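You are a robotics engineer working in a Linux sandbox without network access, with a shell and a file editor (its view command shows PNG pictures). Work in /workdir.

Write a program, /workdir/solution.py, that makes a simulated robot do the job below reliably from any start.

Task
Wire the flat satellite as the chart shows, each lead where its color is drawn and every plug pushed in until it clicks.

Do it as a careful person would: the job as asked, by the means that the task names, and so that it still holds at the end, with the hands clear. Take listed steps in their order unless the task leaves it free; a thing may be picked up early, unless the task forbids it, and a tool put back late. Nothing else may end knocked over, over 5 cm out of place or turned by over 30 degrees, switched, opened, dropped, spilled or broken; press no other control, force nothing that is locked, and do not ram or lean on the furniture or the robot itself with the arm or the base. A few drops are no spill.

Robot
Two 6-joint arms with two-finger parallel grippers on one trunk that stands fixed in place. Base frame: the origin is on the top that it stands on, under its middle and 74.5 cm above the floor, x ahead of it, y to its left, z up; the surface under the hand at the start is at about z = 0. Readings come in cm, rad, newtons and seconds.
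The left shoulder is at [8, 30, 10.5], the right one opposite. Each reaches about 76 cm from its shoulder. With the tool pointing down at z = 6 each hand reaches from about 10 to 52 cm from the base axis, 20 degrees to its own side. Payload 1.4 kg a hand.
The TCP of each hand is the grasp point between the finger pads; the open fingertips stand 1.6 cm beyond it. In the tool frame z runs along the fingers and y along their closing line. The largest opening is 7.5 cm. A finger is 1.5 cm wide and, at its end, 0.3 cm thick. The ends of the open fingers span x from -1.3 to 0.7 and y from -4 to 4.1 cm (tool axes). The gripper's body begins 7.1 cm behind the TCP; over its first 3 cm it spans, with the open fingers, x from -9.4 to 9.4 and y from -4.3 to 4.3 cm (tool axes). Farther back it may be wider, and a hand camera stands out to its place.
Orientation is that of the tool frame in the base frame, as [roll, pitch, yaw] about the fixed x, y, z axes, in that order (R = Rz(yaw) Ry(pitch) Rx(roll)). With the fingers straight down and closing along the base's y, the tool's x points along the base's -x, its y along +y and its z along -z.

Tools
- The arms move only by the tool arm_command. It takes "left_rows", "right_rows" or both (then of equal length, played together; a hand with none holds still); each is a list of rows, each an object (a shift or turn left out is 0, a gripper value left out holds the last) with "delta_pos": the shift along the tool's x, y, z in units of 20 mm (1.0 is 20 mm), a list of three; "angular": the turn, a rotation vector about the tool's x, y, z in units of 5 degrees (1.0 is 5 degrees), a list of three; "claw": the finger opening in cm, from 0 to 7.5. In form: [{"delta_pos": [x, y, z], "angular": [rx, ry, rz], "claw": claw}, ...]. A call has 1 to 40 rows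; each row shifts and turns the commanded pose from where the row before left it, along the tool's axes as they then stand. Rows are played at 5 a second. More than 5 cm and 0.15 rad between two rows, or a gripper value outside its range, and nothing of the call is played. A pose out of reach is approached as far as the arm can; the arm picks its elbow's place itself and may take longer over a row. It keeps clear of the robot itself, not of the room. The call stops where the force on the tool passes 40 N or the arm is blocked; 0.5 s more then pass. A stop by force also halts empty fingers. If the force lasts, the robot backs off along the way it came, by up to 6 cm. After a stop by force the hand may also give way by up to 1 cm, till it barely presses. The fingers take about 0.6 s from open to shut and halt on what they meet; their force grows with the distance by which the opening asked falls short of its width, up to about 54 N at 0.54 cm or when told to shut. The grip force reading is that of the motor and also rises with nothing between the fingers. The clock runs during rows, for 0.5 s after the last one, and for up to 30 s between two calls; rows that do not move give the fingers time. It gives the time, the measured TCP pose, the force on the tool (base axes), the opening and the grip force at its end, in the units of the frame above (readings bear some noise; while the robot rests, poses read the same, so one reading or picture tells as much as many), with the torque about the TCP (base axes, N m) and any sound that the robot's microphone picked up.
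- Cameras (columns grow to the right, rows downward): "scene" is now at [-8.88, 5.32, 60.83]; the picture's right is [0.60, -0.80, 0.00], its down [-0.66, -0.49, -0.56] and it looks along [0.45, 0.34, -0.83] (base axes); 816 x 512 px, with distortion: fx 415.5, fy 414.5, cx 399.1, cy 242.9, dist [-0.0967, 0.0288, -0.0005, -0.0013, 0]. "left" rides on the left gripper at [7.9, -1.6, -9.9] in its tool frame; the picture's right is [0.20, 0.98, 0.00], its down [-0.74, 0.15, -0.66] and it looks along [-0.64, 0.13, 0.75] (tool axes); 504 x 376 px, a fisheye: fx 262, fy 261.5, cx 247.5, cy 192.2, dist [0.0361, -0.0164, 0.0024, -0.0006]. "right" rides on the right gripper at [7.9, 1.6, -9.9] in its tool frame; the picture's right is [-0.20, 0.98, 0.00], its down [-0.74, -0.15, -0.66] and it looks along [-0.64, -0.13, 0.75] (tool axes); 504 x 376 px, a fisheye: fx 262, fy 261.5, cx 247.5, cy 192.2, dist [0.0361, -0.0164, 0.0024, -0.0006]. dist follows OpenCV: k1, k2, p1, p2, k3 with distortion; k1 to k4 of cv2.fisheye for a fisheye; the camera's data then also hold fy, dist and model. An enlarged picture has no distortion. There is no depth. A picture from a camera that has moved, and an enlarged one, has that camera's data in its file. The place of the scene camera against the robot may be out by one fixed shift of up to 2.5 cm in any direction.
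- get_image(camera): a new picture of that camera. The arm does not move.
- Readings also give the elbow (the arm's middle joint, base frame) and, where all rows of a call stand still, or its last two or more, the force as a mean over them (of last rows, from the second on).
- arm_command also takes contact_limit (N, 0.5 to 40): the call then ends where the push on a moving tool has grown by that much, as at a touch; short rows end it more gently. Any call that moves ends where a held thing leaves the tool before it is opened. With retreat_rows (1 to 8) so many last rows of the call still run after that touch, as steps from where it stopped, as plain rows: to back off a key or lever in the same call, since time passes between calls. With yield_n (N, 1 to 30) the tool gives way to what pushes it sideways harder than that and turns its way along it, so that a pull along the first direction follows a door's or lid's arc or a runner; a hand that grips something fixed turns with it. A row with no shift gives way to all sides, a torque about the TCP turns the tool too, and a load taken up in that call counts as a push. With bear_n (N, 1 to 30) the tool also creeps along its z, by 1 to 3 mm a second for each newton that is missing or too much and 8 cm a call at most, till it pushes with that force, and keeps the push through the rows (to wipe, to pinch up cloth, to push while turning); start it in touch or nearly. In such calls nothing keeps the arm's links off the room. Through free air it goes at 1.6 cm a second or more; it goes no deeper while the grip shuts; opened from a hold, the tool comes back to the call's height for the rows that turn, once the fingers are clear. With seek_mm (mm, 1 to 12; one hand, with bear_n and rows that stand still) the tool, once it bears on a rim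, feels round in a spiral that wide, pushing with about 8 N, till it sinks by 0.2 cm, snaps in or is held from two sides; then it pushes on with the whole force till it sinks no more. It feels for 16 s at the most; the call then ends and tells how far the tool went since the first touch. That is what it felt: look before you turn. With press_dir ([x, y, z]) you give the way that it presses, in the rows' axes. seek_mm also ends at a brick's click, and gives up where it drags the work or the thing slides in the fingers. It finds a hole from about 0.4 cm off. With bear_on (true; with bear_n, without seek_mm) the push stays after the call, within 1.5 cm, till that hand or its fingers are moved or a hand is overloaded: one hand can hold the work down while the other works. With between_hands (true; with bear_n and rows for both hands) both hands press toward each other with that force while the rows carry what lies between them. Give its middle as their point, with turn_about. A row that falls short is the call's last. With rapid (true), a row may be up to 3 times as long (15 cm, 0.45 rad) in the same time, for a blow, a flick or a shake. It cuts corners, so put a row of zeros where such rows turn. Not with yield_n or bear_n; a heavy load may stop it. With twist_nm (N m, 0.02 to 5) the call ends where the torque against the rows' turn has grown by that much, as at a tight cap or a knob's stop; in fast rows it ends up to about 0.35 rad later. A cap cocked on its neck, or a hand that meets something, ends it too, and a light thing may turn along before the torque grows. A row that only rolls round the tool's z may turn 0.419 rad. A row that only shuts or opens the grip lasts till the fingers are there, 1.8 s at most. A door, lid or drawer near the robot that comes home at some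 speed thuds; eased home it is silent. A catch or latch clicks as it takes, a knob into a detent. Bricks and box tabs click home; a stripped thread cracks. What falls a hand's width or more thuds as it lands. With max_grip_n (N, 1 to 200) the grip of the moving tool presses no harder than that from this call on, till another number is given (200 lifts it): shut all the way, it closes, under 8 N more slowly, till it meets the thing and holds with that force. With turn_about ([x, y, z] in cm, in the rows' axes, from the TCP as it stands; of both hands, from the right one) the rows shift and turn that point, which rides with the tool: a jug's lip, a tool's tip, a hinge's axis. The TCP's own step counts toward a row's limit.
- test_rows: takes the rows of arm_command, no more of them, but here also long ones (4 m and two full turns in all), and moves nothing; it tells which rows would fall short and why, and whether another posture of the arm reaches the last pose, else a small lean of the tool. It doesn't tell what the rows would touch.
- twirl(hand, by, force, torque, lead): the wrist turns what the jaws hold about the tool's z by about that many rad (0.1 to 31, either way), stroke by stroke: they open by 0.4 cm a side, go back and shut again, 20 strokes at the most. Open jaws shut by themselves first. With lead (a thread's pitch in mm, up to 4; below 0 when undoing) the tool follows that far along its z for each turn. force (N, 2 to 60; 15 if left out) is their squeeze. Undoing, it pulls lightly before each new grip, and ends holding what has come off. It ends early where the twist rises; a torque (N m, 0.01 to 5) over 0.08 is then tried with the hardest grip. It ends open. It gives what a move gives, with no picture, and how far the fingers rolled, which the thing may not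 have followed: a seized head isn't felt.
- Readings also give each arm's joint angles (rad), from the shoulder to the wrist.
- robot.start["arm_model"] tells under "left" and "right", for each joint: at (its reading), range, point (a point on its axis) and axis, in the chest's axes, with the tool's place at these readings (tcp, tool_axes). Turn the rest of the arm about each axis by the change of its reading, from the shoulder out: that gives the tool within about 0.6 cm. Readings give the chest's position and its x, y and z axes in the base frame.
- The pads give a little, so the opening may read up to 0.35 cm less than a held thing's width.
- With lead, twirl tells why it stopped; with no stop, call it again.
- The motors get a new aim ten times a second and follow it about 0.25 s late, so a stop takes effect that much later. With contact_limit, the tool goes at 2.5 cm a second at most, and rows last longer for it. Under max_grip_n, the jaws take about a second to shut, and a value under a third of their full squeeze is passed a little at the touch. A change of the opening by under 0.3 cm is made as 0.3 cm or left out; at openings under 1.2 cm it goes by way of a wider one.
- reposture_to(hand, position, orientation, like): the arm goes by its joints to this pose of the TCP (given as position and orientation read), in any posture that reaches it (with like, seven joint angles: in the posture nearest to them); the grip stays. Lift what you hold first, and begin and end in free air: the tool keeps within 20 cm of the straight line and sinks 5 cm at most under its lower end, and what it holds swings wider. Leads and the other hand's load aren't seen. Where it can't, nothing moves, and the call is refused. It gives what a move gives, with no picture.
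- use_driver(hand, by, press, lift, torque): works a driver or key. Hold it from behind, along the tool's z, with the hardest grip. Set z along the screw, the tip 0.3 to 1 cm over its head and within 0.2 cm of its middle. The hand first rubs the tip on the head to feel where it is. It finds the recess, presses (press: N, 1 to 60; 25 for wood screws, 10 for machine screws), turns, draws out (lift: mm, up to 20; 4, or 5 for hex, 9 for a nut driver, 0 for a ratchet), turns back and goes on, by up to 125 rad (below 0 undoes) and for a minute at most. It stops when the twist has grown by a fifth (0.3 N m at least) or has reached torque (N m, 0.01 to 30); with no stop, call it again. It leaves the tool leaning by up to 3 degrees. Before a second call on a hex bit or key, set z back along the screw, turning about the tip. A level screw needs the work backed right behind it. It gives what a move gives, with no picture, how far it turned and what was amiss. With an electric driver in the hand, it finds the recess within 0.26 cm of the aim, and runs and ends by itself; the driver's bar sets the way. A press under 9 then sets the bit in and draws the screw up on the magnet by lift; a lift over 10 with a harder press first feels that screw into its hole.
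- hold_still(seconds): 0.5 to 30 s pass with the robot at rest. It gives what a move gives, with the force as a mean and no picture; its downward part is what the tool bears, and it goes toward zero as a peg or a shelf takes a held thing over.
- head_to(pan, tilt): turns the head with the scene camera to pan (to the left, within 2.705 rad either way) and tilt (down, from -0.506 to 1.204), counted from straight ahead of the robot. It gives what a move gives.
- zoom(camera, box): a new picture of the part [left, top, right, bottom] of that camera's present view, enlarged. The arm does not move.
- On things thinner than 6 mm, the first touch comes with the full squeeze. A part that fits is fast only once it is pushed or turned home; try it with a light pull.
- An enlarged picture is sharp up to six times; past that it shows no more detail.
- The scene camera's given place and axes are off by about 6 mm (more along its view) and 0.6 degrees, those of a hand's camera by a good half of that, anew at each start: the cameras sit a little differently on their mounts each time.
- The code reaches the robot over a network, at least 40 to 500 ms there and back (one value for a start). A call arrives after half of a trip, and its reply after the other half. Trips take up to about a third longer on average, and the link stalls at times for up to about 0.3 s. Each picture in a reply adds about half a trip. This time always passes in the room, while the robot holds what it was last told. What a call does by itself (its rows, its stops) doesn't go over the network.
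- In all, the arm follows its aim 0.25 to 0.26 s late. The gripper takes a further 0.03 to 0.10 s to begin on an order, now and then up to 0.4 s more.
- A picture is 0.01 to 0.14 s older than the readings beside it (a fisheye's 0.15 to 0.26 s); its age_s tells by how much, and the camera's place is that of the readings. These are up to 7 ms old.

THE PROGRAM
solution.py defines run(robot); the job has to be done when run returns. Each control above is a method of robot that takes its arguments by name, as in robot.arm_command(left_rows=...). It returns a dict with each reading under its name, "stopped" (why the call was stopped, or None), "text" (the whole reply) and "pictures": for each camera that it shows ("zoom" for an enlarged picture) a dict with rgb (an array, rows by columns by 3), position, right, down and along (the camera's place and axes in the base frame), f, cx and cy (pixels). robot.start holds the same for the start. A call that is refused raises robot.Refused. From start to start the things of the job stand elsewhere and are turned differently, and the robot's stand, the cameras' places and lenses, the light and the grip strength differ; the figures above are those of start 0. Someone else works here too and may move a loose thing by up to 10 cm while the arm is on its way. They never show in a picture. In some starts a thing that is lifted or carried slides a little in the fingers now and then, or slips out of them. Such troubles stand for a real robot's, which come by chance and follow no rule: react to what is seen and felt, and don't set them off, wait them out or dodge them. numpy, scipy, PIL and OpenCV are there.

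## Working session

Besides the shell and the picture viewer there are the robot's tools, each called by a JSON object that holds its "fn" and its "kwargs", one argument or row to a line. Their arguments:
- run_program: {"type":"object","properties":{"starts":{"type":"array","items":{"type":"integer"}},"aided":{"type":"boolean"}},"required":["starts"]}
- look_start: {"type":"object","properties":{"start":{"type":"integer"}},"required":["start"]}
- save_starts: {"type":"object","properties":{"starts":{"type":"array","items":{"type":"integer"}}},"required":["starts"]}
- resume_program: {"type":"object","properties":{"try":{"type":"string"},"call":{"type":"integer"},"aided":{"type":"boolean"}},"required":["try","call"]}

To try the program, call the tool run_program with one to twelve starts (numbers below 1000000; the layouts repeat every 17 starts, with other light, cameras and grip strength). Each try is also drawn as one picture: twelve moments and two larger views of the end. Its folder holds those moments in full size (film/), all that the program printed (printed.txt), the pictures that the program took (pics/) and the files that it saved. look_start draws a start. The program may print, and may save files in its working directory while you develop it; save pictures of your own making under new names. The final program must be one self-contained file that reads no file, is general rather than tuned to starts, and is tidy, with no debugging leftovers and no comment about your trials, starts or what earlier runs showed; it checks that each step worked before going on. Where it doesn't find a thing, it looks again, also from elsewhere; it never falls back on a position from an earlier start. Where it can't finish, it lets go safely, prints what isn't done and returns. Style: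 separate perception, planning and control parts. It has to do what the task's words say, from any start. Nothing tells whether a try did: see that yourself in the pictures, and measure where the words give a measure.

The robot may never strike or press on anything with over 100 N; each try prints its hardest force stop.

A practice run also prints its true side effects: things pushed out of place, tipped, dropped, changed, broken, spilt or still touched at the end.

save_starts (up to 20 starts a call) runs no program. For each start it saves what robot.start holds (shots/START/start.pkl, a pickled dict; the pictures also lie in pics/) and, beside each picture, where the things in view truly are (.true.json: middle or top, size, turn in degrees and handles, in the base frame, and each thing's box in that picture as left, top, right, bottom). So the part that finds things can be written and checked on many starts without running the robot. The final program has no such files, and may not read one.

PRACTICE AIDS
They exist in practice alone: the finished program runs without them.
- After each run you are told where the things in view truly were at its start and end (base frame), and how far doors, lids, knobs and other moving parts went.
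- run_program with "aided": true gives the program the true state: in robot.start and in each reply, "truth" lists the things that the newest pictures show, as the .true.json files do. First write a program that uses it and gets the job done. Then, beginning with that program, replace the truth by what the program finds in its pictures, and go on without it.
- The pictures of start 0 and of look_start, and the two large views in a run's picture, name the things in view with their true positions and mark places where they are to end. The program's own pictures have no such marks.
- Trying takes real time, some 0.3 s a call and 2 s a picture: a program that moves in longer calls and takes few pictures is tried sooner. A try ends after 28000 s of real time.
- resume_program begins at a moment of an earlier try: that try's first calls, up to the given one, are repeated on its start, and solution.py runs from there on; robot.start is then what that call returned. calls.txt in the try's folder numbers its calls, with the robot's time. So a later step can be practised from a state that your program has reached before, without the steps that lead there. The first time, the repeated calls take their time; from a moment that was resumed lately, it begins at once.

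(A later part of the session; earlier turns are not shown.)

{"fn": "run_program", "kwargs": {
  "starts": [8,4,1,10],
  "aided": true
}}

```text
start 8: the program ran to its end; ended at 286 s after 168 calls; force stops 0; side effects: none; picture: runs/016_start8/film.png
truly, at the start (base frame, cm): red lead middle [37.7, 44.2, 0.3]; red plug middle [28.3, 47.9, 0.8], turned -99.0 degrees; red plug middle [27.6, 43.7, 0.8], turned -99.0 degrees; orange lead middle [49.1, 52.0, 0.3]; orange plug middle [41.8, 59.0, 0.8], turned -121.0 degrees; orange plug middle [39.6, 55.4, 0.8], turned -121.0 degrees; yellow lead middle [31.3, 58.6, 0.3]; yellow plug middle [21.7, 61.8, 0.8], turned -96.0 degrees; yellow plug middle [21.2, 57.6, 0.8], turned -96.0 degrees; blue lead middle [49.8, -13.7, 0.3]; blue plug middle [39.8, -12.6, 0.8], turned -84.0 degrees; blue plug middle [40.2, -16.8, 0.8], turned -84.0 degrees; green lead middle [27.4, -2.9, 0.3]; green plug middle [17.6, 0.0, 0.8], turned -94.0 degrees; green plug middle [17.3, -4.2, 0.8], turned -94.0 degrees; heater collar middle [35.5, 103.0, 1.4], turned -90.0 degrees
truly, at the end (base frame, cm): red lead middle [37.9, 44.1, 0.3]; orange lead middle [49.1, 52.0, 0.3]; yellow lead middle [50.2, 19.6, 8.0]; yellow plug middle [45.0, 15.3, 4.9], turned -177.0 degrees; yellow plug middle [45.0, 25.0, 4.9], turned -78.0 degrees; blue lead middle [49.8, -13.7, 0.3]; blue plug middle [39.8, -12.6, 0.8], turned -84.0 degrees; blue plug middle [40.2, -16.8, 0.8], turned -84.0 degrees; green lead middle [27.4, -2.9, 0.3]; green plug middle [17.6, 0.0, 0.8], turned -94.0 degrees; green plug middle [17.3, -4.2, 0.8], turned -94.0 degrees; wiring chart middle [61.3, 24.0, 13.3], turned -86.0 degrees
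tilt 13
201s #117  tip err [ 0.15  0.52 -0.11] lag [ 1.  -0.2  0.2  1.7 -1.6  0.7] w 1.44
   #119 ['stopped in row 4 (left hand): the held thing left the tool; the commanded pose is now the measured one']
yellow plug for RADIO POWER: the left arm stopped: stopped in row 4 (left hand): the held thing left the tool; the commanded pose is now the measured one
208s #121 ========= yellow RADIO POWER real 391
211s #123 hand sees yellow [36.44 41.11  0.91] yaw -143 s0.33 TRUE [36.2, 40.8, 0.9] yaw -180 tilt 83; 
211s #123 grasp left (True, -0.2, 0, 0) [36.44 41.11  0.91]
214s #125 hand sees yellow [36.27 41.02  1.03] yaw -142 s0.60 TRUE [36.2, 40.8, 0.9] yaw -180 tilt 83; 
221s #129 down err [0.14 0.03 0.16] held [0.44 0.06 1.2 ] F [1.9, 1.2, 3.7]
229s #133 held [ 0.46 -0.01  1.3 ] th 72.6 [0.97 0.64 0.8 ] w 1.36 at [30.9  41.22  6.98] tilt 53 TRUE [30.5, 40.9, 7.1] yaw -166 tilt 49
236s #137  tip err [ 0.22  0.1  -0.2 ] lag [ 0.4 -0.2  0.4  0.4  0.3  0.4] w 1.44
239s #139  tip err [-0.17  0.28 -0.02] lag [ 0.3 -0.5 -0.5  1.5 -2.2 -0.2] w 1.44
242s #141  tip err [-0.09  0.25  0.12] lag [ 0.8 -0.7 -0.1  1.2 -3.9  0.3] w 1.46
244s #142  tip err [-0.04  0.25  0.06] lag [ 0.9 -0.6 -0.1  1.2 -4.5  0.5] w 1.46
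250s #146  tip err [ 0.06 -0.39  0.04] lag [ 0.4  0.4 -0.2  0.9 -2.8  0.2] w 1.44
255s #150 held [-0.27 -0.04  1.73] th 19.2 [1.   0.62 1.  ] w 1.36 at [30.73 39.77  7.82] tilt 2 TRUE [30.4, 39.4, 7.8] yaw -167 tilt 3
260s #152 sight 47 [ 0.04 -0.07  0.01] [-0.27 -0.02  0.02]
260s #152 offsets [ 0.25 -0.01 -0.38 -0.22  1.4  -0.52] [33.74 19.71  3.6 ]
260s #153 held [-0.26  0.05  1.66] th 18.5 [1.   0.43 0.88] w 1.36 at [45.38 15.91  8.64] tilt 1 TRUE [45.1, 15.8, 8.6] yaw -266 tilt 1
264s #155 sight 40 [ 0.02 -0.05  0.01] [-0.1  -0.02  0.11]
264s #156 held [-0.24  0.03  1.62] th 18.3 [1.   0.32 1.  ] w 1.36 at [45.35 15.49  7.13] tilt 1 TRUE [45.1, 15.3, 7.1] yaw -267 tilt 1
267s #157 aim [ 0.05  0.   -0.02]
267s #157 before push  TRUE [45.1, 15.3, 6.1] yaw -267 tilt 2
269s #159  push [ 0.   -0.02 -0.08] F [2.3, -1.0, 3.2] 
271s #160  push [-0.01  0.01 -0.25] F [3.3, -0.7, 6.2] 
273s #161  push [ 0.   -0.   -0.38] F [1.9, -0.2, 7.6] 
275s #162  push [ 0.02 -0.02 -0.5 ] F [1.8, -0.2, 9.5] 
277s #163  push [ 0.02 -0.03 -0.56] F [-2.2, 0.5, 11.2] 
278s #164  push [ 0.02 -0.04 -0.6 ] F [-0.2, 1.0, 13.9] 
280s #165  push [ 0.03 -0.   -1.07] F [-3.6, 1.5, 13.0] snap
yellow plug clicked into RADIO POWER
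286s #168 ========= blue RADIO LINK real 543
END seated 2 real 543

start 4: the program ran to its end; ended at 221 s after 155 calls; force stops 0; side effects: none; picture: runs/016_start4/film.png
truly, at the start (base frame, cm): red lead middle [31.8, 51.3, 0.3]; red plug middle [21.9, 49.1, 0.8], turned -64.0 degrees; red plug middle [23.9, 44.7, 0.8], turned -62.0 degrees; orange lead middle [21.4, 48.0, 0.3]; orange plug middle [11.3, 47.2, 0.8], turned -73.0 degrees; orange plug middle [12.5, 43.1, 0.8], turned -73.0 degrees; yellow lead middle [17.3, 65.6, 0.3]; yellow plug middle [7.6, 68.6, 0.8], turned -95.0 degrees; yellow plug middle [7.2, 64.5, 0.8], turned -95.0 degrees; blue lead middle [13.9, -9.7, 0.3]; blue plug middle [3.8, -9.7, 0.8], turned -78.0 degrees; blue plug middle [4.7, -13.8, 0.8], turned -78.0 degrees; green lead middle [24.9, -7.5, 0.4]; green plug middle [15.2, -4.5, 0.8], turned -95.0 degrees; green plug middle [14.8, -8.7, 0.8], turned -95.0 degrees; wiring chart middle [46.3, 23.6, 13.3], turned -85.0 degrees
truly, at the end (base frame, cm): red lead middle [32.4, 50.7, 0.3]; red plug middle [21.9, 49.1, 0.8], turned -64.0 degrees; red plug middle [27.1, 40.9, 0.8], turned -41.0 degrees; orange lead middle [21.4, 48.0, 0.3]; yellow lead middle [32.9, 17.2, 5.2]; yellow plug middle [30.0, 15.4, 5.0], turned -145.0 degrees; yellow plug middle [30.0, 25.0, 4.9], turned -88.0 degrees; blue lead middle [13.9, -9.7, 0.3]; green lead middle [24.9, -7.5, 0.4]; green plug middle [15.2, -4.5, 0.8], turned -95.0 degrees; green plug middle [14.8, -8.7, 0.8], turned -95.0 degrees; wiring chart middle [46.3, 23.6, 13.3], turned -85.0 degrees
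-1.3, 2.2, 2.7]
117s #79 held [0.22 0.04 1.21] th 76.2 [0.98 0.51 0.8 ] w 1.38 at [13.96 41.23  6.49] tilt 47 TRUE [15.5, 40.7, 6.6] yaw -119 tilt 42
124s #84  tip err [0.12 0.21 0.07] lag [ 0.9 -0.3  0.1  0.7  0.5  1.1] w 1.46
127s #86  tip err [-0.03  0.45  0.11] lag [ 0.2  0.6 -1.   3.1 -2.4  0. ] w 1.46
130s #88  tip err [-0.14  0.39  0.17] lag [ 0.7 -0.1 -0.3  3.8 -4.6  0.9] w 1.46
132s #90  tip err [-0.13  0.36  0.13] lag [ 0.9  0.5 -0.3  4.7 -6.3  0.8] w 1.46
137s #94  tip err [-0.1   0.12  0.09] lag [ 1.   0.6  0.1  5.  -4.9  0.7] w 1.46
142s #98 held [-0.43 -0.01  1.5 ] th 32.0 [0.86 0.67 0.8 ] w 1.38 at [13.98 39.77  7.98] tilt 14 TRUE [15.5, 39.4, 8.1] yaw -123 tilt 15
149s #103  tip err [0.27 0.42 0.15] lag [-0.2  0.   0.2  2.  -1.9 -0.3] w 1.46
154s #107  tip err [0.03 0.53 0.01] lag [ 1.2  0.7 -0.4  6.2 -6.3  0.8] w 1.46
159s #111 held [-0.45 -0.    1.49] th 30.3 [0.79 0.54 0.8 ] w 1.38 at [13.91 40.48  7.77] tilt 10 TRUE [15.4, 40.1, 7.8] yaw -123 tilt 11
168s #117  tip err [0.16 0.76 0.1 ] lag [ 0.7  0.5 -0.4  5.1 -5.7  0.5] w 1.46
173s #121  tip err [0.11 0.71 0.05] lag [ 1.8 -0.2 -0.5  6.3 -7.2  1.4] w 1.46
178s #125 held [-0.49 -0.01  1.54] th 28.8 [0.89 0.48 0.8 ] w 1.38 at [14.06 40.93  7.7 ] tilt 8 TRUE [15.6, 40.5, 7.8] yaw -123 tilt 9
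186s #131  tip err [0.13 0.77 0.14] lag [ 2.   0.6 -0.7  6.2 -6.3  1.5] w 1.46
191s #135  tip err [0.18 0.85 0.07] lag [ 2.4  1.1 -1.6  6.7 -7.5  1.9] w 1.46
196s #139 held [-0.57  0.01  1.56] th 26.4 [0.89 0.44 0.8 ] w 1.38 at [13.73 41.3   7.89] tilt 5 TRUE [15.3, 40.9, 7.9] yaw -122 tilt 5
202s #141 sight 41 [0.04 0.02 0.02] [-0.42 -0.02  0.29]
202s #141 offsets [ 0.18 -0.02  0.58  3.07  0.98  0.8 ] [17.06 19.63  3.6 ]
202s #142 held [-0.49  0.05  1.4 ] th 25.1 [0.87 0.44 1.  ] w 1.38 at [28.88 17.44  6.73] tilt 4 TRUE [30.3, 17.3, 6.7] yaw -232 tilt 5
204s #144 sight 37 [-0.03 -0.02 -0.02] [-0.22  0.    0.22]
204s #145 held [-0.52  0.04  1.43] th 25.1 [1.   0.34 1.  ] w 1.38 at [29.01 17.24  5.9 ] tilt 3 TRUE [30.4, 17.1, 5.9] yaw -232 tilt 4
208s #146 aim [ 0.04  0.18 -0.28]
210s #147 aim [ 0.03 -0.05 -0.29]
210s #147 before push  TRUE [30.1, 15.3, 5.9] yaw -232 tilt 2
212s #149  push [ 0.03 -0.05 -0.21] F [-0.6, 0.7, 6.1] 
214s #150  push [ 0.03 -0.02 -0.42] F [-0.9, 0.8, 9.3] 
215s #151  push [ 0.04  0.02 -0.58] F [-0.9, 0.5, 13.0] 
217s #152  push [ 0.02  0.02 -1.03] F [-3.7, 1.5, 11.7] snap
yellow plug clicked into RADIO POWER
221s #155 ========= blue RADIO LINK real 505
END seated 2 real 505

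start 1: the program ran to its end; ended at 172 s after 115 calls; force stops 0; side effects: none; picture: runs/016_start1/film.png
truly, at the start (base frame, cm): red lead middle [23.8, 35.5, 0.6]; red plug middle [14.6, 34.1, 0.8], turned -69.0 degrees; red plug middle [16.1, 30.2, 0.8], turned -69.0 degrees; orange lead middle [44.0, 49.2, 0.3]; orange plug middle [35.5, 54.6, 0.8], turned -110.0 degrees; orange plug middle [34.1, 50.6, 0.8], turned -110.0 degrees; yellow lead middle [36.7, 65.8, 0.3]; yellow plug middle [27.3, 69.4, 0.8], turned -99.0 degrees; yellow plug middle [26.7, 65.2, 0.8], turned -99.0 degrees; blue lead middle [47.1, -11.6, 0.3]; blue plug middle [37.5, -14.6, 0.8], turned -61.0 degrees; blue plug middle [39.6, -18.3, 0.8], turned -61.0 degrees; green lead middle [30.2, -10.0, 0.3]; green plug middle [23.3, -2.6, 0.8], turned -125.0 degrees; green plug middle [20.9, -6.1, 0.8], turned -125.0 degrees
truly, at the end (base frame, cm): red lead middle [23.8, 35.5, 0.6]; red plug middle [16.1, 30.2, 0.8], turned -69.0 degrees; orange lead middle [50.3, 33.4, 5.6]; orange plug middle [41.8, 41.9, 0.9], turned -130.0 degrees; orange plug middle [44.9, 30.0, 4.9], turned -100.0 degrees; yellow lead middle [49.5, 31.9, 6.4]; yellow plug middle [40.0, 39.6, 1.4], turned -125.0 degrees; yellow plug middle [45.0, 25.0, 5.0], turned -100.0 degrees; blue lead middle [47.1, -11.6, 0.3]; blue plug middle [37.5, -14.6, 0.8], turned -61.0 degrees; blue plug middle [39.6, -18.3, 0.8], turned -61.0 degrees; green lead middle [30.2, -10.0, 0.3]; green plug middle [23.3, -2.6, 0.8], turned -125.0 degrees; wiring chart middle [62.6, 16.0, 13.3], turned -91.0 degrees
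 COMPUTER LINK: there is no free way
99s #68 ========= blue COMPUTER LINK real 196
blue plug for COMPUTER LINK: there is no free way
99s #68 ========= orange POWER A real 196
102s #70 hand sees orange [35.85 50.46  0.44] yaw 163 s0.57 TRUE [34.1, 50.6, 0.8] yaw -198 tilt 90; [37.33 54.52  0.35] yaw 163 s0.54 TRUE [35.5, 54.6, 0.8] yaw -200 tilt 90; 
102s #70 grasp left (True, -0.2, 0, 0) [35.85 50.46  0.44]
105s #72 hand sees orange [35.81 50.44  0.48] yaw 161 s0.64 TRUE [34.1, 50.6, 0.8] yaw -198 tilt 90; [37.26 54.47  0.53] yaw 160 s0.61 TRUE [35.5, 54.6, 0.8] yaw -200 tilt 90; 
110s #76 down err [ 0.3  -0.07  0.3 ] held [ 0.6  -0.04  1.37] F [7.8, 0.7, 7.9]
119s #80 held [ 0.8  -0.03  1.25] th 85.5 [1.   0.57 0.88] w 1.36 at [32.59 40.5   6.97] tilt 62 TRUE [30.7, 40.6, 7.2] yaw -93 tilt 57
126s #85  tip err [ 0.03  0.07 -0.21] lag [ 0.3  0.1 -0.1  0.7  0.5  0.5] w 1.44
129s #87  tip err [-0.11  0.19 -0.05] lag [-0.  -0.7 -0.6  1.1 -2.5  0.2] w 1.45
130s #88  tip err [-0.06  0.24  0.02] lag [ 0.1 -0.6 -0.8  1.3 -3.2 -0.1] w 1.45
132s #89  tip err [-0.02 -0.02  0.14] lag [ 0.3 -0.4 -0.6  1.1 -2.8  0.4] w 1.45
133s #90  tip err [-0.01 -0.06  0.11] lag [ 0.2 -0.  -0.7  1.1 -2.7  0.5] w 1.45
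138s #94 held [ 0.01 -0.03  1.91] th 17.6 [1.   0.54 1.  ] w 1.36 at [32.44 39.01  7.96] tilt 1 TRUE [30.6, 39.0, 8.1] yaw -101 tilt 1
142s #96 sight 33 [-0.02  0.07 -0.03] [ 0.01  0.11 -0.07]
142s #96 offsets [ 0.03 -0.19 -0.51 -3.82 -0.05  4.58] [35.36 19.16  3.6 ]
142s #97 held [0.05 0.02 1.82] th 17.6 [1.   0.5  0.99] w 1.36 at [46.89 29.88  8.52] tilt 1 TRUE [45.0, 30.2, 8.5] yaw -190 tilt 0
145s #99 sight 29 [ 0.    0.06 -0.01] [0.13 0.18 0.07]
145s #100 held [-0.01  0.04  1.93] th 18.8 [1.   0.31 1.  ] w 1.36 at [46.98 29.76  6.92] tilt 1 TRUE [44.9, 30.1, 7.0] yaw -191 tilt 1
148s #101 aim [ 0.18 -0.09 -0.35]
151s #102 aim [-0.22  0.03 -0.08]
153s #103 aim [-0.08  0.09  0.09]
156s #104 aim [ 0.07 -0.01  0.22]
156s #104 before push  TRUE [45.0, 30.0, 6.4] yaw -190 tilt 1
158s #106  push [ 0.05 -0.05 -0.  ] F [0.6, 1.1, 0.5] 
159s #107  push [ 0.05  0.02 -0.24] F [-1.7, 1.5, 3.7] 
161s #108  push [ 0.03  0.02 -0.45] F [2.9, -0.2, 6.3] 
162s #109  push [ 0.06  0.05 -0.55] F [1.9, 0.9, 9.1] 
164s #110  push [ 0.05  0.03 -0.58] F [1.7, 0.9, 11.0] 
166s #111  push [ 0.06  0.03 -0.62] F [0.7, 1.1, 12.3] 
167s #112  push [ 0.08  0.02 -1.03] F [-1.1, 0.7, 13.5] snap
orange plug clicked into POWER A
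172s #115 ========= orange COMPUTER POWER real 324
END seated 2 real 324

start 10: the program ran to its end; ended at 336 s after 212 calls; force stops 0; side effects: none; picture: runs/016_start10/film.png
truly, at the start (base frame, cm): red lead middle [24.6, 39.5, 0.3]; orange lead middle [26.0, 54.5, 0.3]; orange plug middle [15.9, 55.3, 0.8], turned -83.0 degrees; orange plug middle [16.5, 51.1, 0.8], turned -83.0 degrees; yellow lead middle [40.9, 67.2, 0.3]; yellow plug middle [31.6, 71.1, 0.8], turned -100.0 degrees; yellow plug middle [30.8, 67.0, 0.8], turned -100.0 degrees; blue lead middle [48.2, -21.1, 0.3]; blue plug middle [40.5, -14.6, 0.8], turned -118.0 degrees; blue plug middle [38.5, -18.3, 0.8], turned -118.0 degrees; green lead middle [31.7, -7.2, 0.3]; green plug middle [24.0, -0.7, 0.8], turned -118.0 degrees; green plug middle [22.0, -4.4, 0.8], turned -118.0 degrees; wiring chart middle [61.5, 19.7, 13.3], turned -94.0 degrees
truly, at the end (base frame, cm): red lead middle [24.6, 39.5, 0.3]; red plug middle [15.9, 33.9, 0.8], turned -91.0 degrees; orange lead middle [26.0, 54.3, 0.3]; orange plug middle [16.0, 55.3, 0.8], turned -83.0 degrees; orange plug middle [16.5, 51.1, 0.8], turned -83.0 degrees; yellow lead middle [50.4, 20.1, 8.4]; yellow plug middle [45.0, 15.3, 4.9], turned -177.0 degrees; yellow plug middle [45.0, 25.0, 4.9], turned -100.0 degrees; blue lead middle [48.2, -21.1, 0.3]; blue plug middle [40.5, -14.6, 0.8], turned -118.0 degrees; blue plug middle [38.5, -18.3, 0.8], turned -118.0 degrees; green lead middle [31.7, -7.2, 0.3]; green plug middle [24.0, -0.7, 0.8], turned -118.0 degrees; green plug middle [22.0, -4.4, 0.8], turned -118.0 degrees; wiring chart middle [61.5, 19.7, 13.3], turned -94.0 degrees

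243s #155 hand sees yellow [34.58 44.29  0.87] yaw -170 s0.50 TRUE [35.6, 44.4, 0.8] yaw -179 tilt 87; 
249s #159 down err [0.2  0.15 0.11] held [ 0.56 -0.11  1.16] F [3.0, -0.2, 3.3]
257s #163 held [ 0.49 -0.04  1.34] th 81.7 [0.94 0.58 0.8 ] w 1.36 at [29.86 40.83  6.78] tilt 57 TRUE [30.5, 40.8, 7.0] yaw -158 tilt 54
264s #167  tip err [ 0.09  0.27 -0.06] lag [0.4 0.1 0.3 0.3 0.4 0.4] w 1.45
266s #169  tip err [-0.1   0.25 -0.02] lag [ 0.2 -0.7 -0.2  1.1 -2.5 -0.2] w 1.45
268s #170  tip err [-0.11  0.33  0.01] lag [ 0.4 -0.8 -0.2  1.1 -3.4  0. ] w 1.45
271s #172  tip err [-0.07  0.17  0.16] lag [ 0.8 -0.6 -0.   1.1 -4.8  0.4] w 1.45
272s #173  tip err [ 0.02  0.1  -0.  ] lag [ 0.7 -0.6 -0.   1.1 -5.3 -0.2] w 1.47
277s #177 held [-0.38 -0.03  2.24] th 35.7 [0.93 0.47 0.8 ] w 1.36 at [29.64 39.55  7.57] tilt 18 TRUE [30.4, 39.2, 7.9] yaw -169 tilt 18
285s #182  tip err [ 0.16  0.47 -0.03] lag [ 0.7 -0.2  0.2  1.3 -2.4  0.2] w 1.45
288s #184  tip err [0.09 0.11 0.  ] lag [ 0.7 -0.7  0.2  2.  -4.3 -0.3] w 1.45
289s #185  tip err [ 0.02  0.14 -0.01] lag [ 0.9 -0.8  0.2  2.3 -4.4  0.3] w 1.45
294s #189 held [-0.66 -0.05  2.27] th 20.1 [0.97 0.63 0.8 ] w 1.36 at [29.7  39.24  7.71] tilt 2 TRUE [30.4, 39.0, 7.8] yaw -168 tilt 2
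299s #191 sight 46 [ 0.04 -0.05  0.01] [-0.13  0.04  0.1 ]
299s #191 offsets [-0.39  0.04 -0.1   1.96 -1.76 -0.91] [32.75 19.23  3.6 ]
299s #192 held [-0.53  0.02  2.12] th 19.3 [1.   0.51 1.  ] w 1.36 at [44.37 15.27  8.58] tilt 2 TRUE [44.9, 15.6, 8.6] yaw -267 tilt 1
302s #194 sight 42 [ 0.02 -0.03  0.  ] [-0.01  0.06  0.14]
302s #195 held [-0.54  0.03  2.09] th 19.1 [1.   0.39 1.  ] w 1.36 at [44.48 15.04  7.14] tilt 1 TRUE [45.1, 15.3, 7.2] yaw -268 tilt 0
306s #196 aim [ 0.08  0.18 -0.13]
308s #197 aim [-0.13 -0.09  0.05]
311s #198 aim [ 0.05 -0.09 -0.2 ]
314s #199 aim [-0.17  0.13 -0.18]
316s #200 aim [-0.08  0.01 -0.28]
316s #200 before push  TRUE [45.0, 15.3, 5.9] yaw -267 tilt 0
318s #202  push [ 0.02  0.03 -0.15] F [3.6, -0.8, 3.7] 
320s #203  push [ 0.04 -0.02 -0.38] F [3.5, -0.8, 5.2] 
322s #204  push [ 0.04 -0.01 -0.48] F [1.4, -0.5, 6.0] 
324s #205  push [ 0.04 -0.01 -0.55] F [1.3, 0.3, 8.2] 
325s #206  push [ 0.02 -0.01 -0.62] F [1.1, 0.5, 11.3] 
327s #207  push [ 0.04 -0.01 -0.7 ] F [-1.2, 0.1, 13.8] 
329s #208  push [ 0.05  0.01 -0.75] F [-1.3, 1.5, 14.3] 
330s #209  push [ 0.07  0.02 -1.17] F [-3.0, 2.3, 15.2] snap
yellow plug clicked into RADIO POWER
336s #212 ========= blue RADIO LINK real 628
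END seated 2 real 628
```

```bash
cd /workdir; for s in 8 1; do echo "=== $s"; grep -v -e ' push' -e ' aim ' runs/016_start$s/printed.txt | cut -c1-215 | sed 's/  */ /g' | head -62; done
```

```text
=== 8
0s #0 mount left [-0.37 0.05 -0.17] 1.0
0s #0 mount right [-0.37 -0.42 0.49] 0.9760017230668763
8s #5 board 0.8583807945251465 10 [34.2 17.69 5.37]
11s #8 chart ({'red': ['POWER BAT', 'BATTERY OUT'], 'orange': ['POWER A', 'COMPUTER POWER'], 'yellow': ['POWER B', 'RADIO POWER'], 'green': ['COMPUTER SUN', 'SENSOR OUT'], 'blue': ['RADIO LINK', 'COMPUTER LINK']}, n
17s #10 sight 80 [-0.82 1.76 -0.29] [-1.24 0.67 0.67]
17s #10 offsets [ 1.26 0.01 -0.55 -0.09 1.24 0.44] [33.66 19.09 3.6 ]
20s #12 sight 96 [-0.12 0.01 0.07] [-0.21 0.13 0.06]
20s #12 offsets [ 0.62 -0.15 -0.28 -0.2 1.31 -0.22] [33.62 19.52 3.6 ]
23s #14 sight 103 [-0.04 -0.01 0.16] [-0.34 0.16 0.06]
23s #14 offsets [ 0.46 0.04 -0.4 -0.24 1.43 -0.36] [33.71 19.61 3.6 ]
23s #14 ========= yellow POWER B real 34
27s #16 hand sees yellow [21.6 58.71 0.54] yaw 178 s0.42 TRUE [21.2, 57.6, 0.8] yaw -186 tilt 90; 
27s #16 grasp left (True, -0.2, 0, 0) [21.6 58.71 0.54]
31s #18 hand sees yellow [21.37 58.12 0.83] yaw 173 s0.59 TRUE [21.2, 57.6, 0.8] yaw -186 tilt 90; [21.81 62.34 1.04] yaw 174 s0.57 TRUE [21.7, 61.8, 0.8] yaw -186 tilt 90; 
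38s #22 down err [0.17 0.11 0.45] held [ 0.43 -0.15 1.48] F [0.6, 0.1, 6.7]
47s #26 held [ 0.74 -0.03 1.06] th 84.4 [1. 0.63 0.8 ] w 1.36 at [30.89 40.71 7.39] tilt 62 TRUE [30.5, 40.5, 7.5] yaw -88 tilt 60
54s #30 tip err [ 0.21 0.1 -0.1 ] lag [0.3 0.1 0.2 0.4 0.7 0.2] w 1.46
57s #32 tip err [-0.22 0.28 -0.07] lag [ 0.1 -0.8 -0.4 1. -2.3 -0.4] w 1.46
60s #34 tip err [-0.1 0.21 0.12] lag [ 0.5 -0.3 -0.6 0.8 -3.6 -0.1] w 1.46
62s #35 tip err [-0.04 0.11 0. ] lag [ 0.6 -0.1 -0.9 1.2 -3.8 0.2] w 1.46
67s #39 tip err [ 0.13 -0.24 0.12] lag [-0.2 0.1 0.5 -0.4 -0.6 -0.1] w 1.46
72s #43 held [-0.12 -0.06 1.72] th 11.6 [1. 0.49 1. ] w 1.36 at [30.7 39.47 7.91] tilt 6 TRUE [30.3, 39.2, 7.9] yaw -79 tilt 4
77s #45 sight 53 [-0.01 -0.05 -0.07] [0.2 0.04 0.02]
77s #45 offsets [ 0.35 0.02 -0.42 -0.23 1.37 -0.43] [33.73 19.65 3.6 ]
77s #46 held [-0.09 0.04 1.63] th 10.9 [1. 0.47 1. ] w 1.36 at [45.29 25.49 8.66] tilt 1 TRUE [45.0, 25.4, 8.6] yaw -167 tilt 0
81s #48 sight 52 [ 0.02 -0.01 -0.05] [0.27 0.1 0.11]
81s #49 held [-0.04 0.02 1.59] th 11.1 [1. 0.35 0.84] w 1.36 at [45.29 25.09 7.07] tilt 0 TRUE [45.1, 25.0, 7.0] yaw -168 tilt 1
yellow plug clicked into POWER B
106s #62 ========= yellow RADIO POWER real 205
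109s #64 hand sees yellow [42.1 42.19 0.95] yaw 150 s0.41 TRUE [41.6, 41.6, 1.4] yaw -264 tilt 63; 
109s #64 grasp left (True, -0.1, 0, 0) [42.1 42.19 0.95]
113s #66 hand sees yellow [41.73 41.95 1.37] yaw 141 s0.47 TRUE [41.6, 41.6, 1.4] yaw -264 tilt 63; 
120s #70 down err [0.18 0.17 0.46] held [ 0.33 -0.27 1.4 ] F [4.4, 1.7, 5.6]
130s #74 held [ 0.35 -0.04 1.48] th 67.1 [1. 0.75 0.8 ] w 1.36 at [30.9 41.01 7.03] tilt 49 TRUE [30.6, 40.6, 7.1] yaw -155 tilt 43
138s #79 tip err [ 0.04 -0.04 -0.02] lag [ 0.1 -0.7 0.5 0.5 0.5 0.2] w 1.44
141s #81 tip err [-0.19 0.34 -0.02] lag [ 0.6 -0.8 -0.5 1.4 -1.8 -0. ] w 1.46
144s #83 tip err [-0.07 0.27 0.16] lag [ 0.8 -0.6 -0.4 1.6 -4.1 0.4] w 1.46
 #84 ['stopped in row 4 (left hand): the held thing left the tool; the commanded pose is now the measured one']
yellow plug for RADIO POWER: the left arm stopped: stopped in row 4 (left hand): the held thing left the tool; the commanded pose is now the measured one
150s #86 ========= yellow RADIO POWER real 281
154s #88 hand sees yellow [32.7 40.47 1.16] yaw -159 s0.43 TRUE [32.5, 40.1, 1.1] yaw -192 tilt 70; 
154s #88 grasp left (True, -0.2, 0, 0) [32.7 40.47 1.16]
156s #90 hand sees yellow [32.52 40.4 1.28] yaw -159 s0.46 TRUE [32.5, 40.1, 1.1] yaw -192 tilt 70; 
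163s #94 down err [0.08 0.01 0.19] held [0.38 0.02 1.22] F [4.0, 1.6, 7.5]
171s #98 held [ 0.2 -0.03 1.36] th 68.5 [0.93 0.74 0.8 ] w 1.36 at [31.23 41.16 7.06] tilt 51 TRUE [30.9, 40.7, 7.1] yaw -144 tilt 47
178s #102 tip err [-0.02 0.08 -0.19] lag [0.2 0.1 0.1 0.5 0.6 0.4] w 1.44
181s #104 tip err [-0.07 0.33 -0. ] lag [ 0.5 -0.8 -0.5 1.6 -1.9 -0.1] w 1.46
184s #106 tip err [-0.05 0.31 0.21] lag [ 0.8 -0.4 -0.3 1.6 -4.2 0.5] w 1.46
187s #108 tip err [0.06 0.03 0.1 ] lag [ 0.7 -0.5 0.2 1.3 -5.2 0.3] w 1.46
193s #112 held [-0.56 0.05 2.19] th 43.8 [0.85 0.59 0.57] w 1.36 at [30.66 40.08 7.33] tilt 26 TRUE [30.4, 39.2, 7.8] yaw -145 tilt 13
201s #117 tip err [ 0.15 0.52 -0.11] lag [ 1. -0.2 0.2 1.7 -1.6 0.7] w 1.44
 #119 ['stopped in row 4 (left hand): the held thing left the tool; the commanded pose is now the measured one']
yellow plug for RADIO POWER: the left arm stopped: stopped in row 4 (left hand): the held thing left the tool; the commanded pose is now the measured one
208s #121 ========= yellow RADIO POWER real 391
211s #123 hand sees yellow [36.44 41.11 0.91] yaw -143 s0.33 TRUE [36.2, 40.8, 0.9] yaw -180 tilt 83; 
211s #123 grasp left (True, -0.2, 0, 0) [36.44 41.11 0.91]
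214s #125 hand sees yellow [36.27 41.02 1.03] yaw -142 s0.60 TRUE [36.2, 40.8, 0.9] yaw -180 tilt 83; 
221s #129 down err [0.14 0.03 0.16] held [0.44 0.06 1.2 ] F [1.9, 1.2, 3.7]
229s #133 held [ 0.46 -0.01 1.3 ] th 72.6 [0.97 0.64 0.8 ] w 1.36 at [30.9 41.22 6.98] tilt 53 TRUE [30.5, 40.9, 7.1] yaw -166 tilt 49
236s #137 tip err [ 0.22 0.1 -0.2 ] lag [ 0.4 -0.2 0.4 0.4 0.3 0.4] w 1.44
239s #139 tip err [-0.17 0.28 -0.02] lag [ 0.3 -0.5 -0.5 1.5 -2.2 -0.2] w 1.44
242s #141 tip err [-0.09 0.25 0.12] lag [ 0.8 -0.7 -0.1 1.2 -3.9 0.3] w 1.46
=== 1
0s #0 mount left [-0.1 -0.3 -0.04] 0.9991739719034799
0s #0 mount right [ 0.28 0.39 -0.44] 0.9800218410008747
7s #5 board 0.8560839295387268 10 [34.47 19.42 5.11]
10s #8 chart ({'red': ['POWER BAT', 'BATTERY OUT'], 'orange': ['POWER A', 'COMPUTER POWER'], 'yellow': ['POWER B', 'RADIO POWER'], 'green': ['COMPUTER SUN', 'SENSOR OUT'], 'blue': ['RADIO LINK', 'COMPUTER LINK']}, n
15s #10 sight 79 [-0.76 0.18 -0.33] [ 0.67 4.43 -5.01]
15s #10 offsets [-1.77 -0.53 -0.45 -3.4 -0.38 2.79] [35.07 20.25 3.6 ]
18s #12 sight 92 [ 0.42 -0.04 0.2 ] [0.01 0.21 0.03]
18s #12 offsets [-0.67 -0.3 -0.5 -3.71 -0.22 3.82] [35.34 19.59 3.6 ]
20s #14 sight 97 [ 0.23 -0.07 0.18] [-0.19 0. -0. ]
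20s #14 offsets [-0.13 0. -0.76 -3.7 -0.09 4.39] [35.43 19.22 3.6 ]
20s #14 ========= yellow POWER B real 32
24s #16 hand sees yellow [28.84 64.61 0.69] yaw -62 s0.19 TRUE [26.7, 65.2, 0.8] yaw -189 tilt 90; [-5.68 52.59 0.75] yaw -94 s0.16 TRUE [26.7, 65.2, 0.8] yaw -189 tilt 90; 
24s #16 grasp left (True, -0.2, 0, 0) [28.84 64.61 0.69]
28s #18 hand sees yellow [28.33 65.01 0.72] yaw 170 s0.61 TRUE [26.7, 65.2, 0.8] yaw -189 tilt 90; [28.96 69.13 0.68] yaw 171 s0.57 TRUE [27.3, 69.4, 0.8] yaw -189 tilt 90; 
33s #20 hand sees yellow [28.27 65.15 0.49] yaw 171 s0.59 TRUE [26.7, 65.2, 0.8] yaw -189 tilt 90; [28.86 69.3 0.64] yaw 172 s0.57 TRUE [27.3, 69.4, 0.8] yaw -189 tilt 90; 
39s #24 down err [0.15 0.08 0.31] held [ 0.42 -0.11 1.34] F [6.6, 3.8, 8.7]
48s #28 held [ 0.66 -0.02 1.32] th 84.3 [1. 0.56 0.86] w 1.36 at [32.39 40.46 6.91] tilt 61 TRUE [30.5, 40.5, 7.1] yaw -92 tilt 56
53s #32 tip err [ 0.21 0.15 -0.03] lag [0.5 0.4 0.3 0.2 0.8 0.7] w 1.45
56s #34 tip err [-0.09 0.28 -0.06] lag [-0.1 -0.2 -0.7 1.4 -2.7 -0. ] w 1.45
58s #35 tip err [-0.05 0.19 -0.03] lag [ 0.2 -0.5 -0.4 1.2 -2.8 -0. ] w 1.45
60s #36 tip err [-0.08 -0.24 -0.02] lag [ 0.3 -0.5 -0.4 0.8 -2. -0.1] w 1.45
63s #39 tip err [-0.04 -0.12 0.05] lag [-0.1 -0.3 -0.4 0.3 -1.1 -0.1] w 1.45
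68s #43 held [-0.19 -0.04 2.12] th 18.1 [1. 0.54 1. ] w 1.36 at [32.44 39.27 7.78] tilt 1 TRUE [30.6, 39.2, 8.0] yaw -101 tilt 1
72s #45 sight 55 [0.03 0.05 0.01] [ 0.02 0.2 -0.06]
72s #45 offsets [-0.04 -0.07 -0.65 -3.78 -0.07 4.49] [35.41 19.19 3.6 ]
72s #46 held [-0.15 0.04 1.93] th 17.6 [1. 0.45 1. ] w 1.36 at [46.91 24.92 8.65] tilt 1 TRUE [44.9, 25.2, 8.6] yaw -189 tilt 1
75s #48 sight 49 [0.03 0.08 0.01] [0.11 0.16 0.1 ]
75s #49 held [-0.1 0.06 1.9 ] th 17.3 [1. 0.37 1. ] w 1.36 at [46.98 24.71 7.07] tilt 0 TRUE [45.0, 25.0, 7.0] yaw -191 tilt 1
yellow plug clicked into POWER B
92s #60 ========= yellow RADIO POWER real 183
95s #62 hand sees yellow [42.26 39.51 0.64] yaw 172 s0.43 TRUE [40.0, 39.6, 1.4] yaw -215 tilt 62; 
yellow plug for RADIO POWER: there is no free way
95s #62 ========= yellow RADIO POWER real 187
96s #64 hand sees yellow [42.51 39.42 0.61] yaw 177 s0.43 TRUE [40.0, 39.6, 1.4] yaw -215 tilt 62; 
yellow plug for RADIO POWER: there is no free way
96s #64 ========= yellow RADIO POWER real 190
98s #66 hand sees yellow [42.02 39.34 0.93] yaw 168 s0.45 TRUE [40.0, 39.6, 1.4] yaw -215 tilt 62; 
yellow plug for RADIO POWER: there is no free way
98s #66 ========= yellow RADIO POWER real 193
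99s #68 hand sees yellow [41.92 39.33 0.98] yaw 169 s0.43 TRUE [40.0, 39.6, 1.4] yaw -215 tilt 62; 
yellow plug for RADIO POWER: there is no free way
99s #68 ========= blue RADIO LINK real 195
blue plug for RADIO LINK: there is no free way
99s #68 ========= blue RADIO LINK real 195
blue plug for RADIO LINK: there is no free way
99s #68 ========= blue RADIO LINK real 195
blue plug for RADIO LINK: there is no free way
99s #68 ========= blue RADIO LINK real 195
blue plug for RADIO LINK: there is no free way
99s #68 ========= blue COMPUTER LINK real 195
blue plug for COMPUTER LINK: there is no free way
99s #68 ========= blue COMPUTER LINK real 195
blue plug for COMPUTER LINK: there is no free way
99s #68 ========= blue COMPUTER LINK real 196
blue plug for COMPUTER LINK: there is no free way
99s #68 ========= blue COMPUTER LINK real 196
blue plug for COMPUTER LINK: there is no free way
99s #68 ========= orange POWER A real 196
102s #70 hand sees orange [35.85 50.46 0.44] yaw 163 s0.57 TRUE [34.1, 50.6, 0.8] yaw -198 tilt 90; [37.33 54.52 0.35] yaw 163 s0.54 TRUE [35.5, 54.6, 0.8] yaw -200 tilt 90; 
102s #70 grasp left (True, -0.2, 0, 0) [35.85 50.46 0.44]
105s #72 hand sees orange [35.81 50.44 0.48] yaw 161 s0.64 TRUE [34.1, 50.6, 0.8] yaw -198 tilt 90; [37.26 54.47 0.53] yaw 160 s0.61 TRUE [35.5, 54.6, 0.8] yaw -200 tilt 90; 
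110s #76 down err [ 0.3 -0.07 0.3 ] held [ 0.6 -0.04 1.37] F [7.8, 0.7, 7.9]
```

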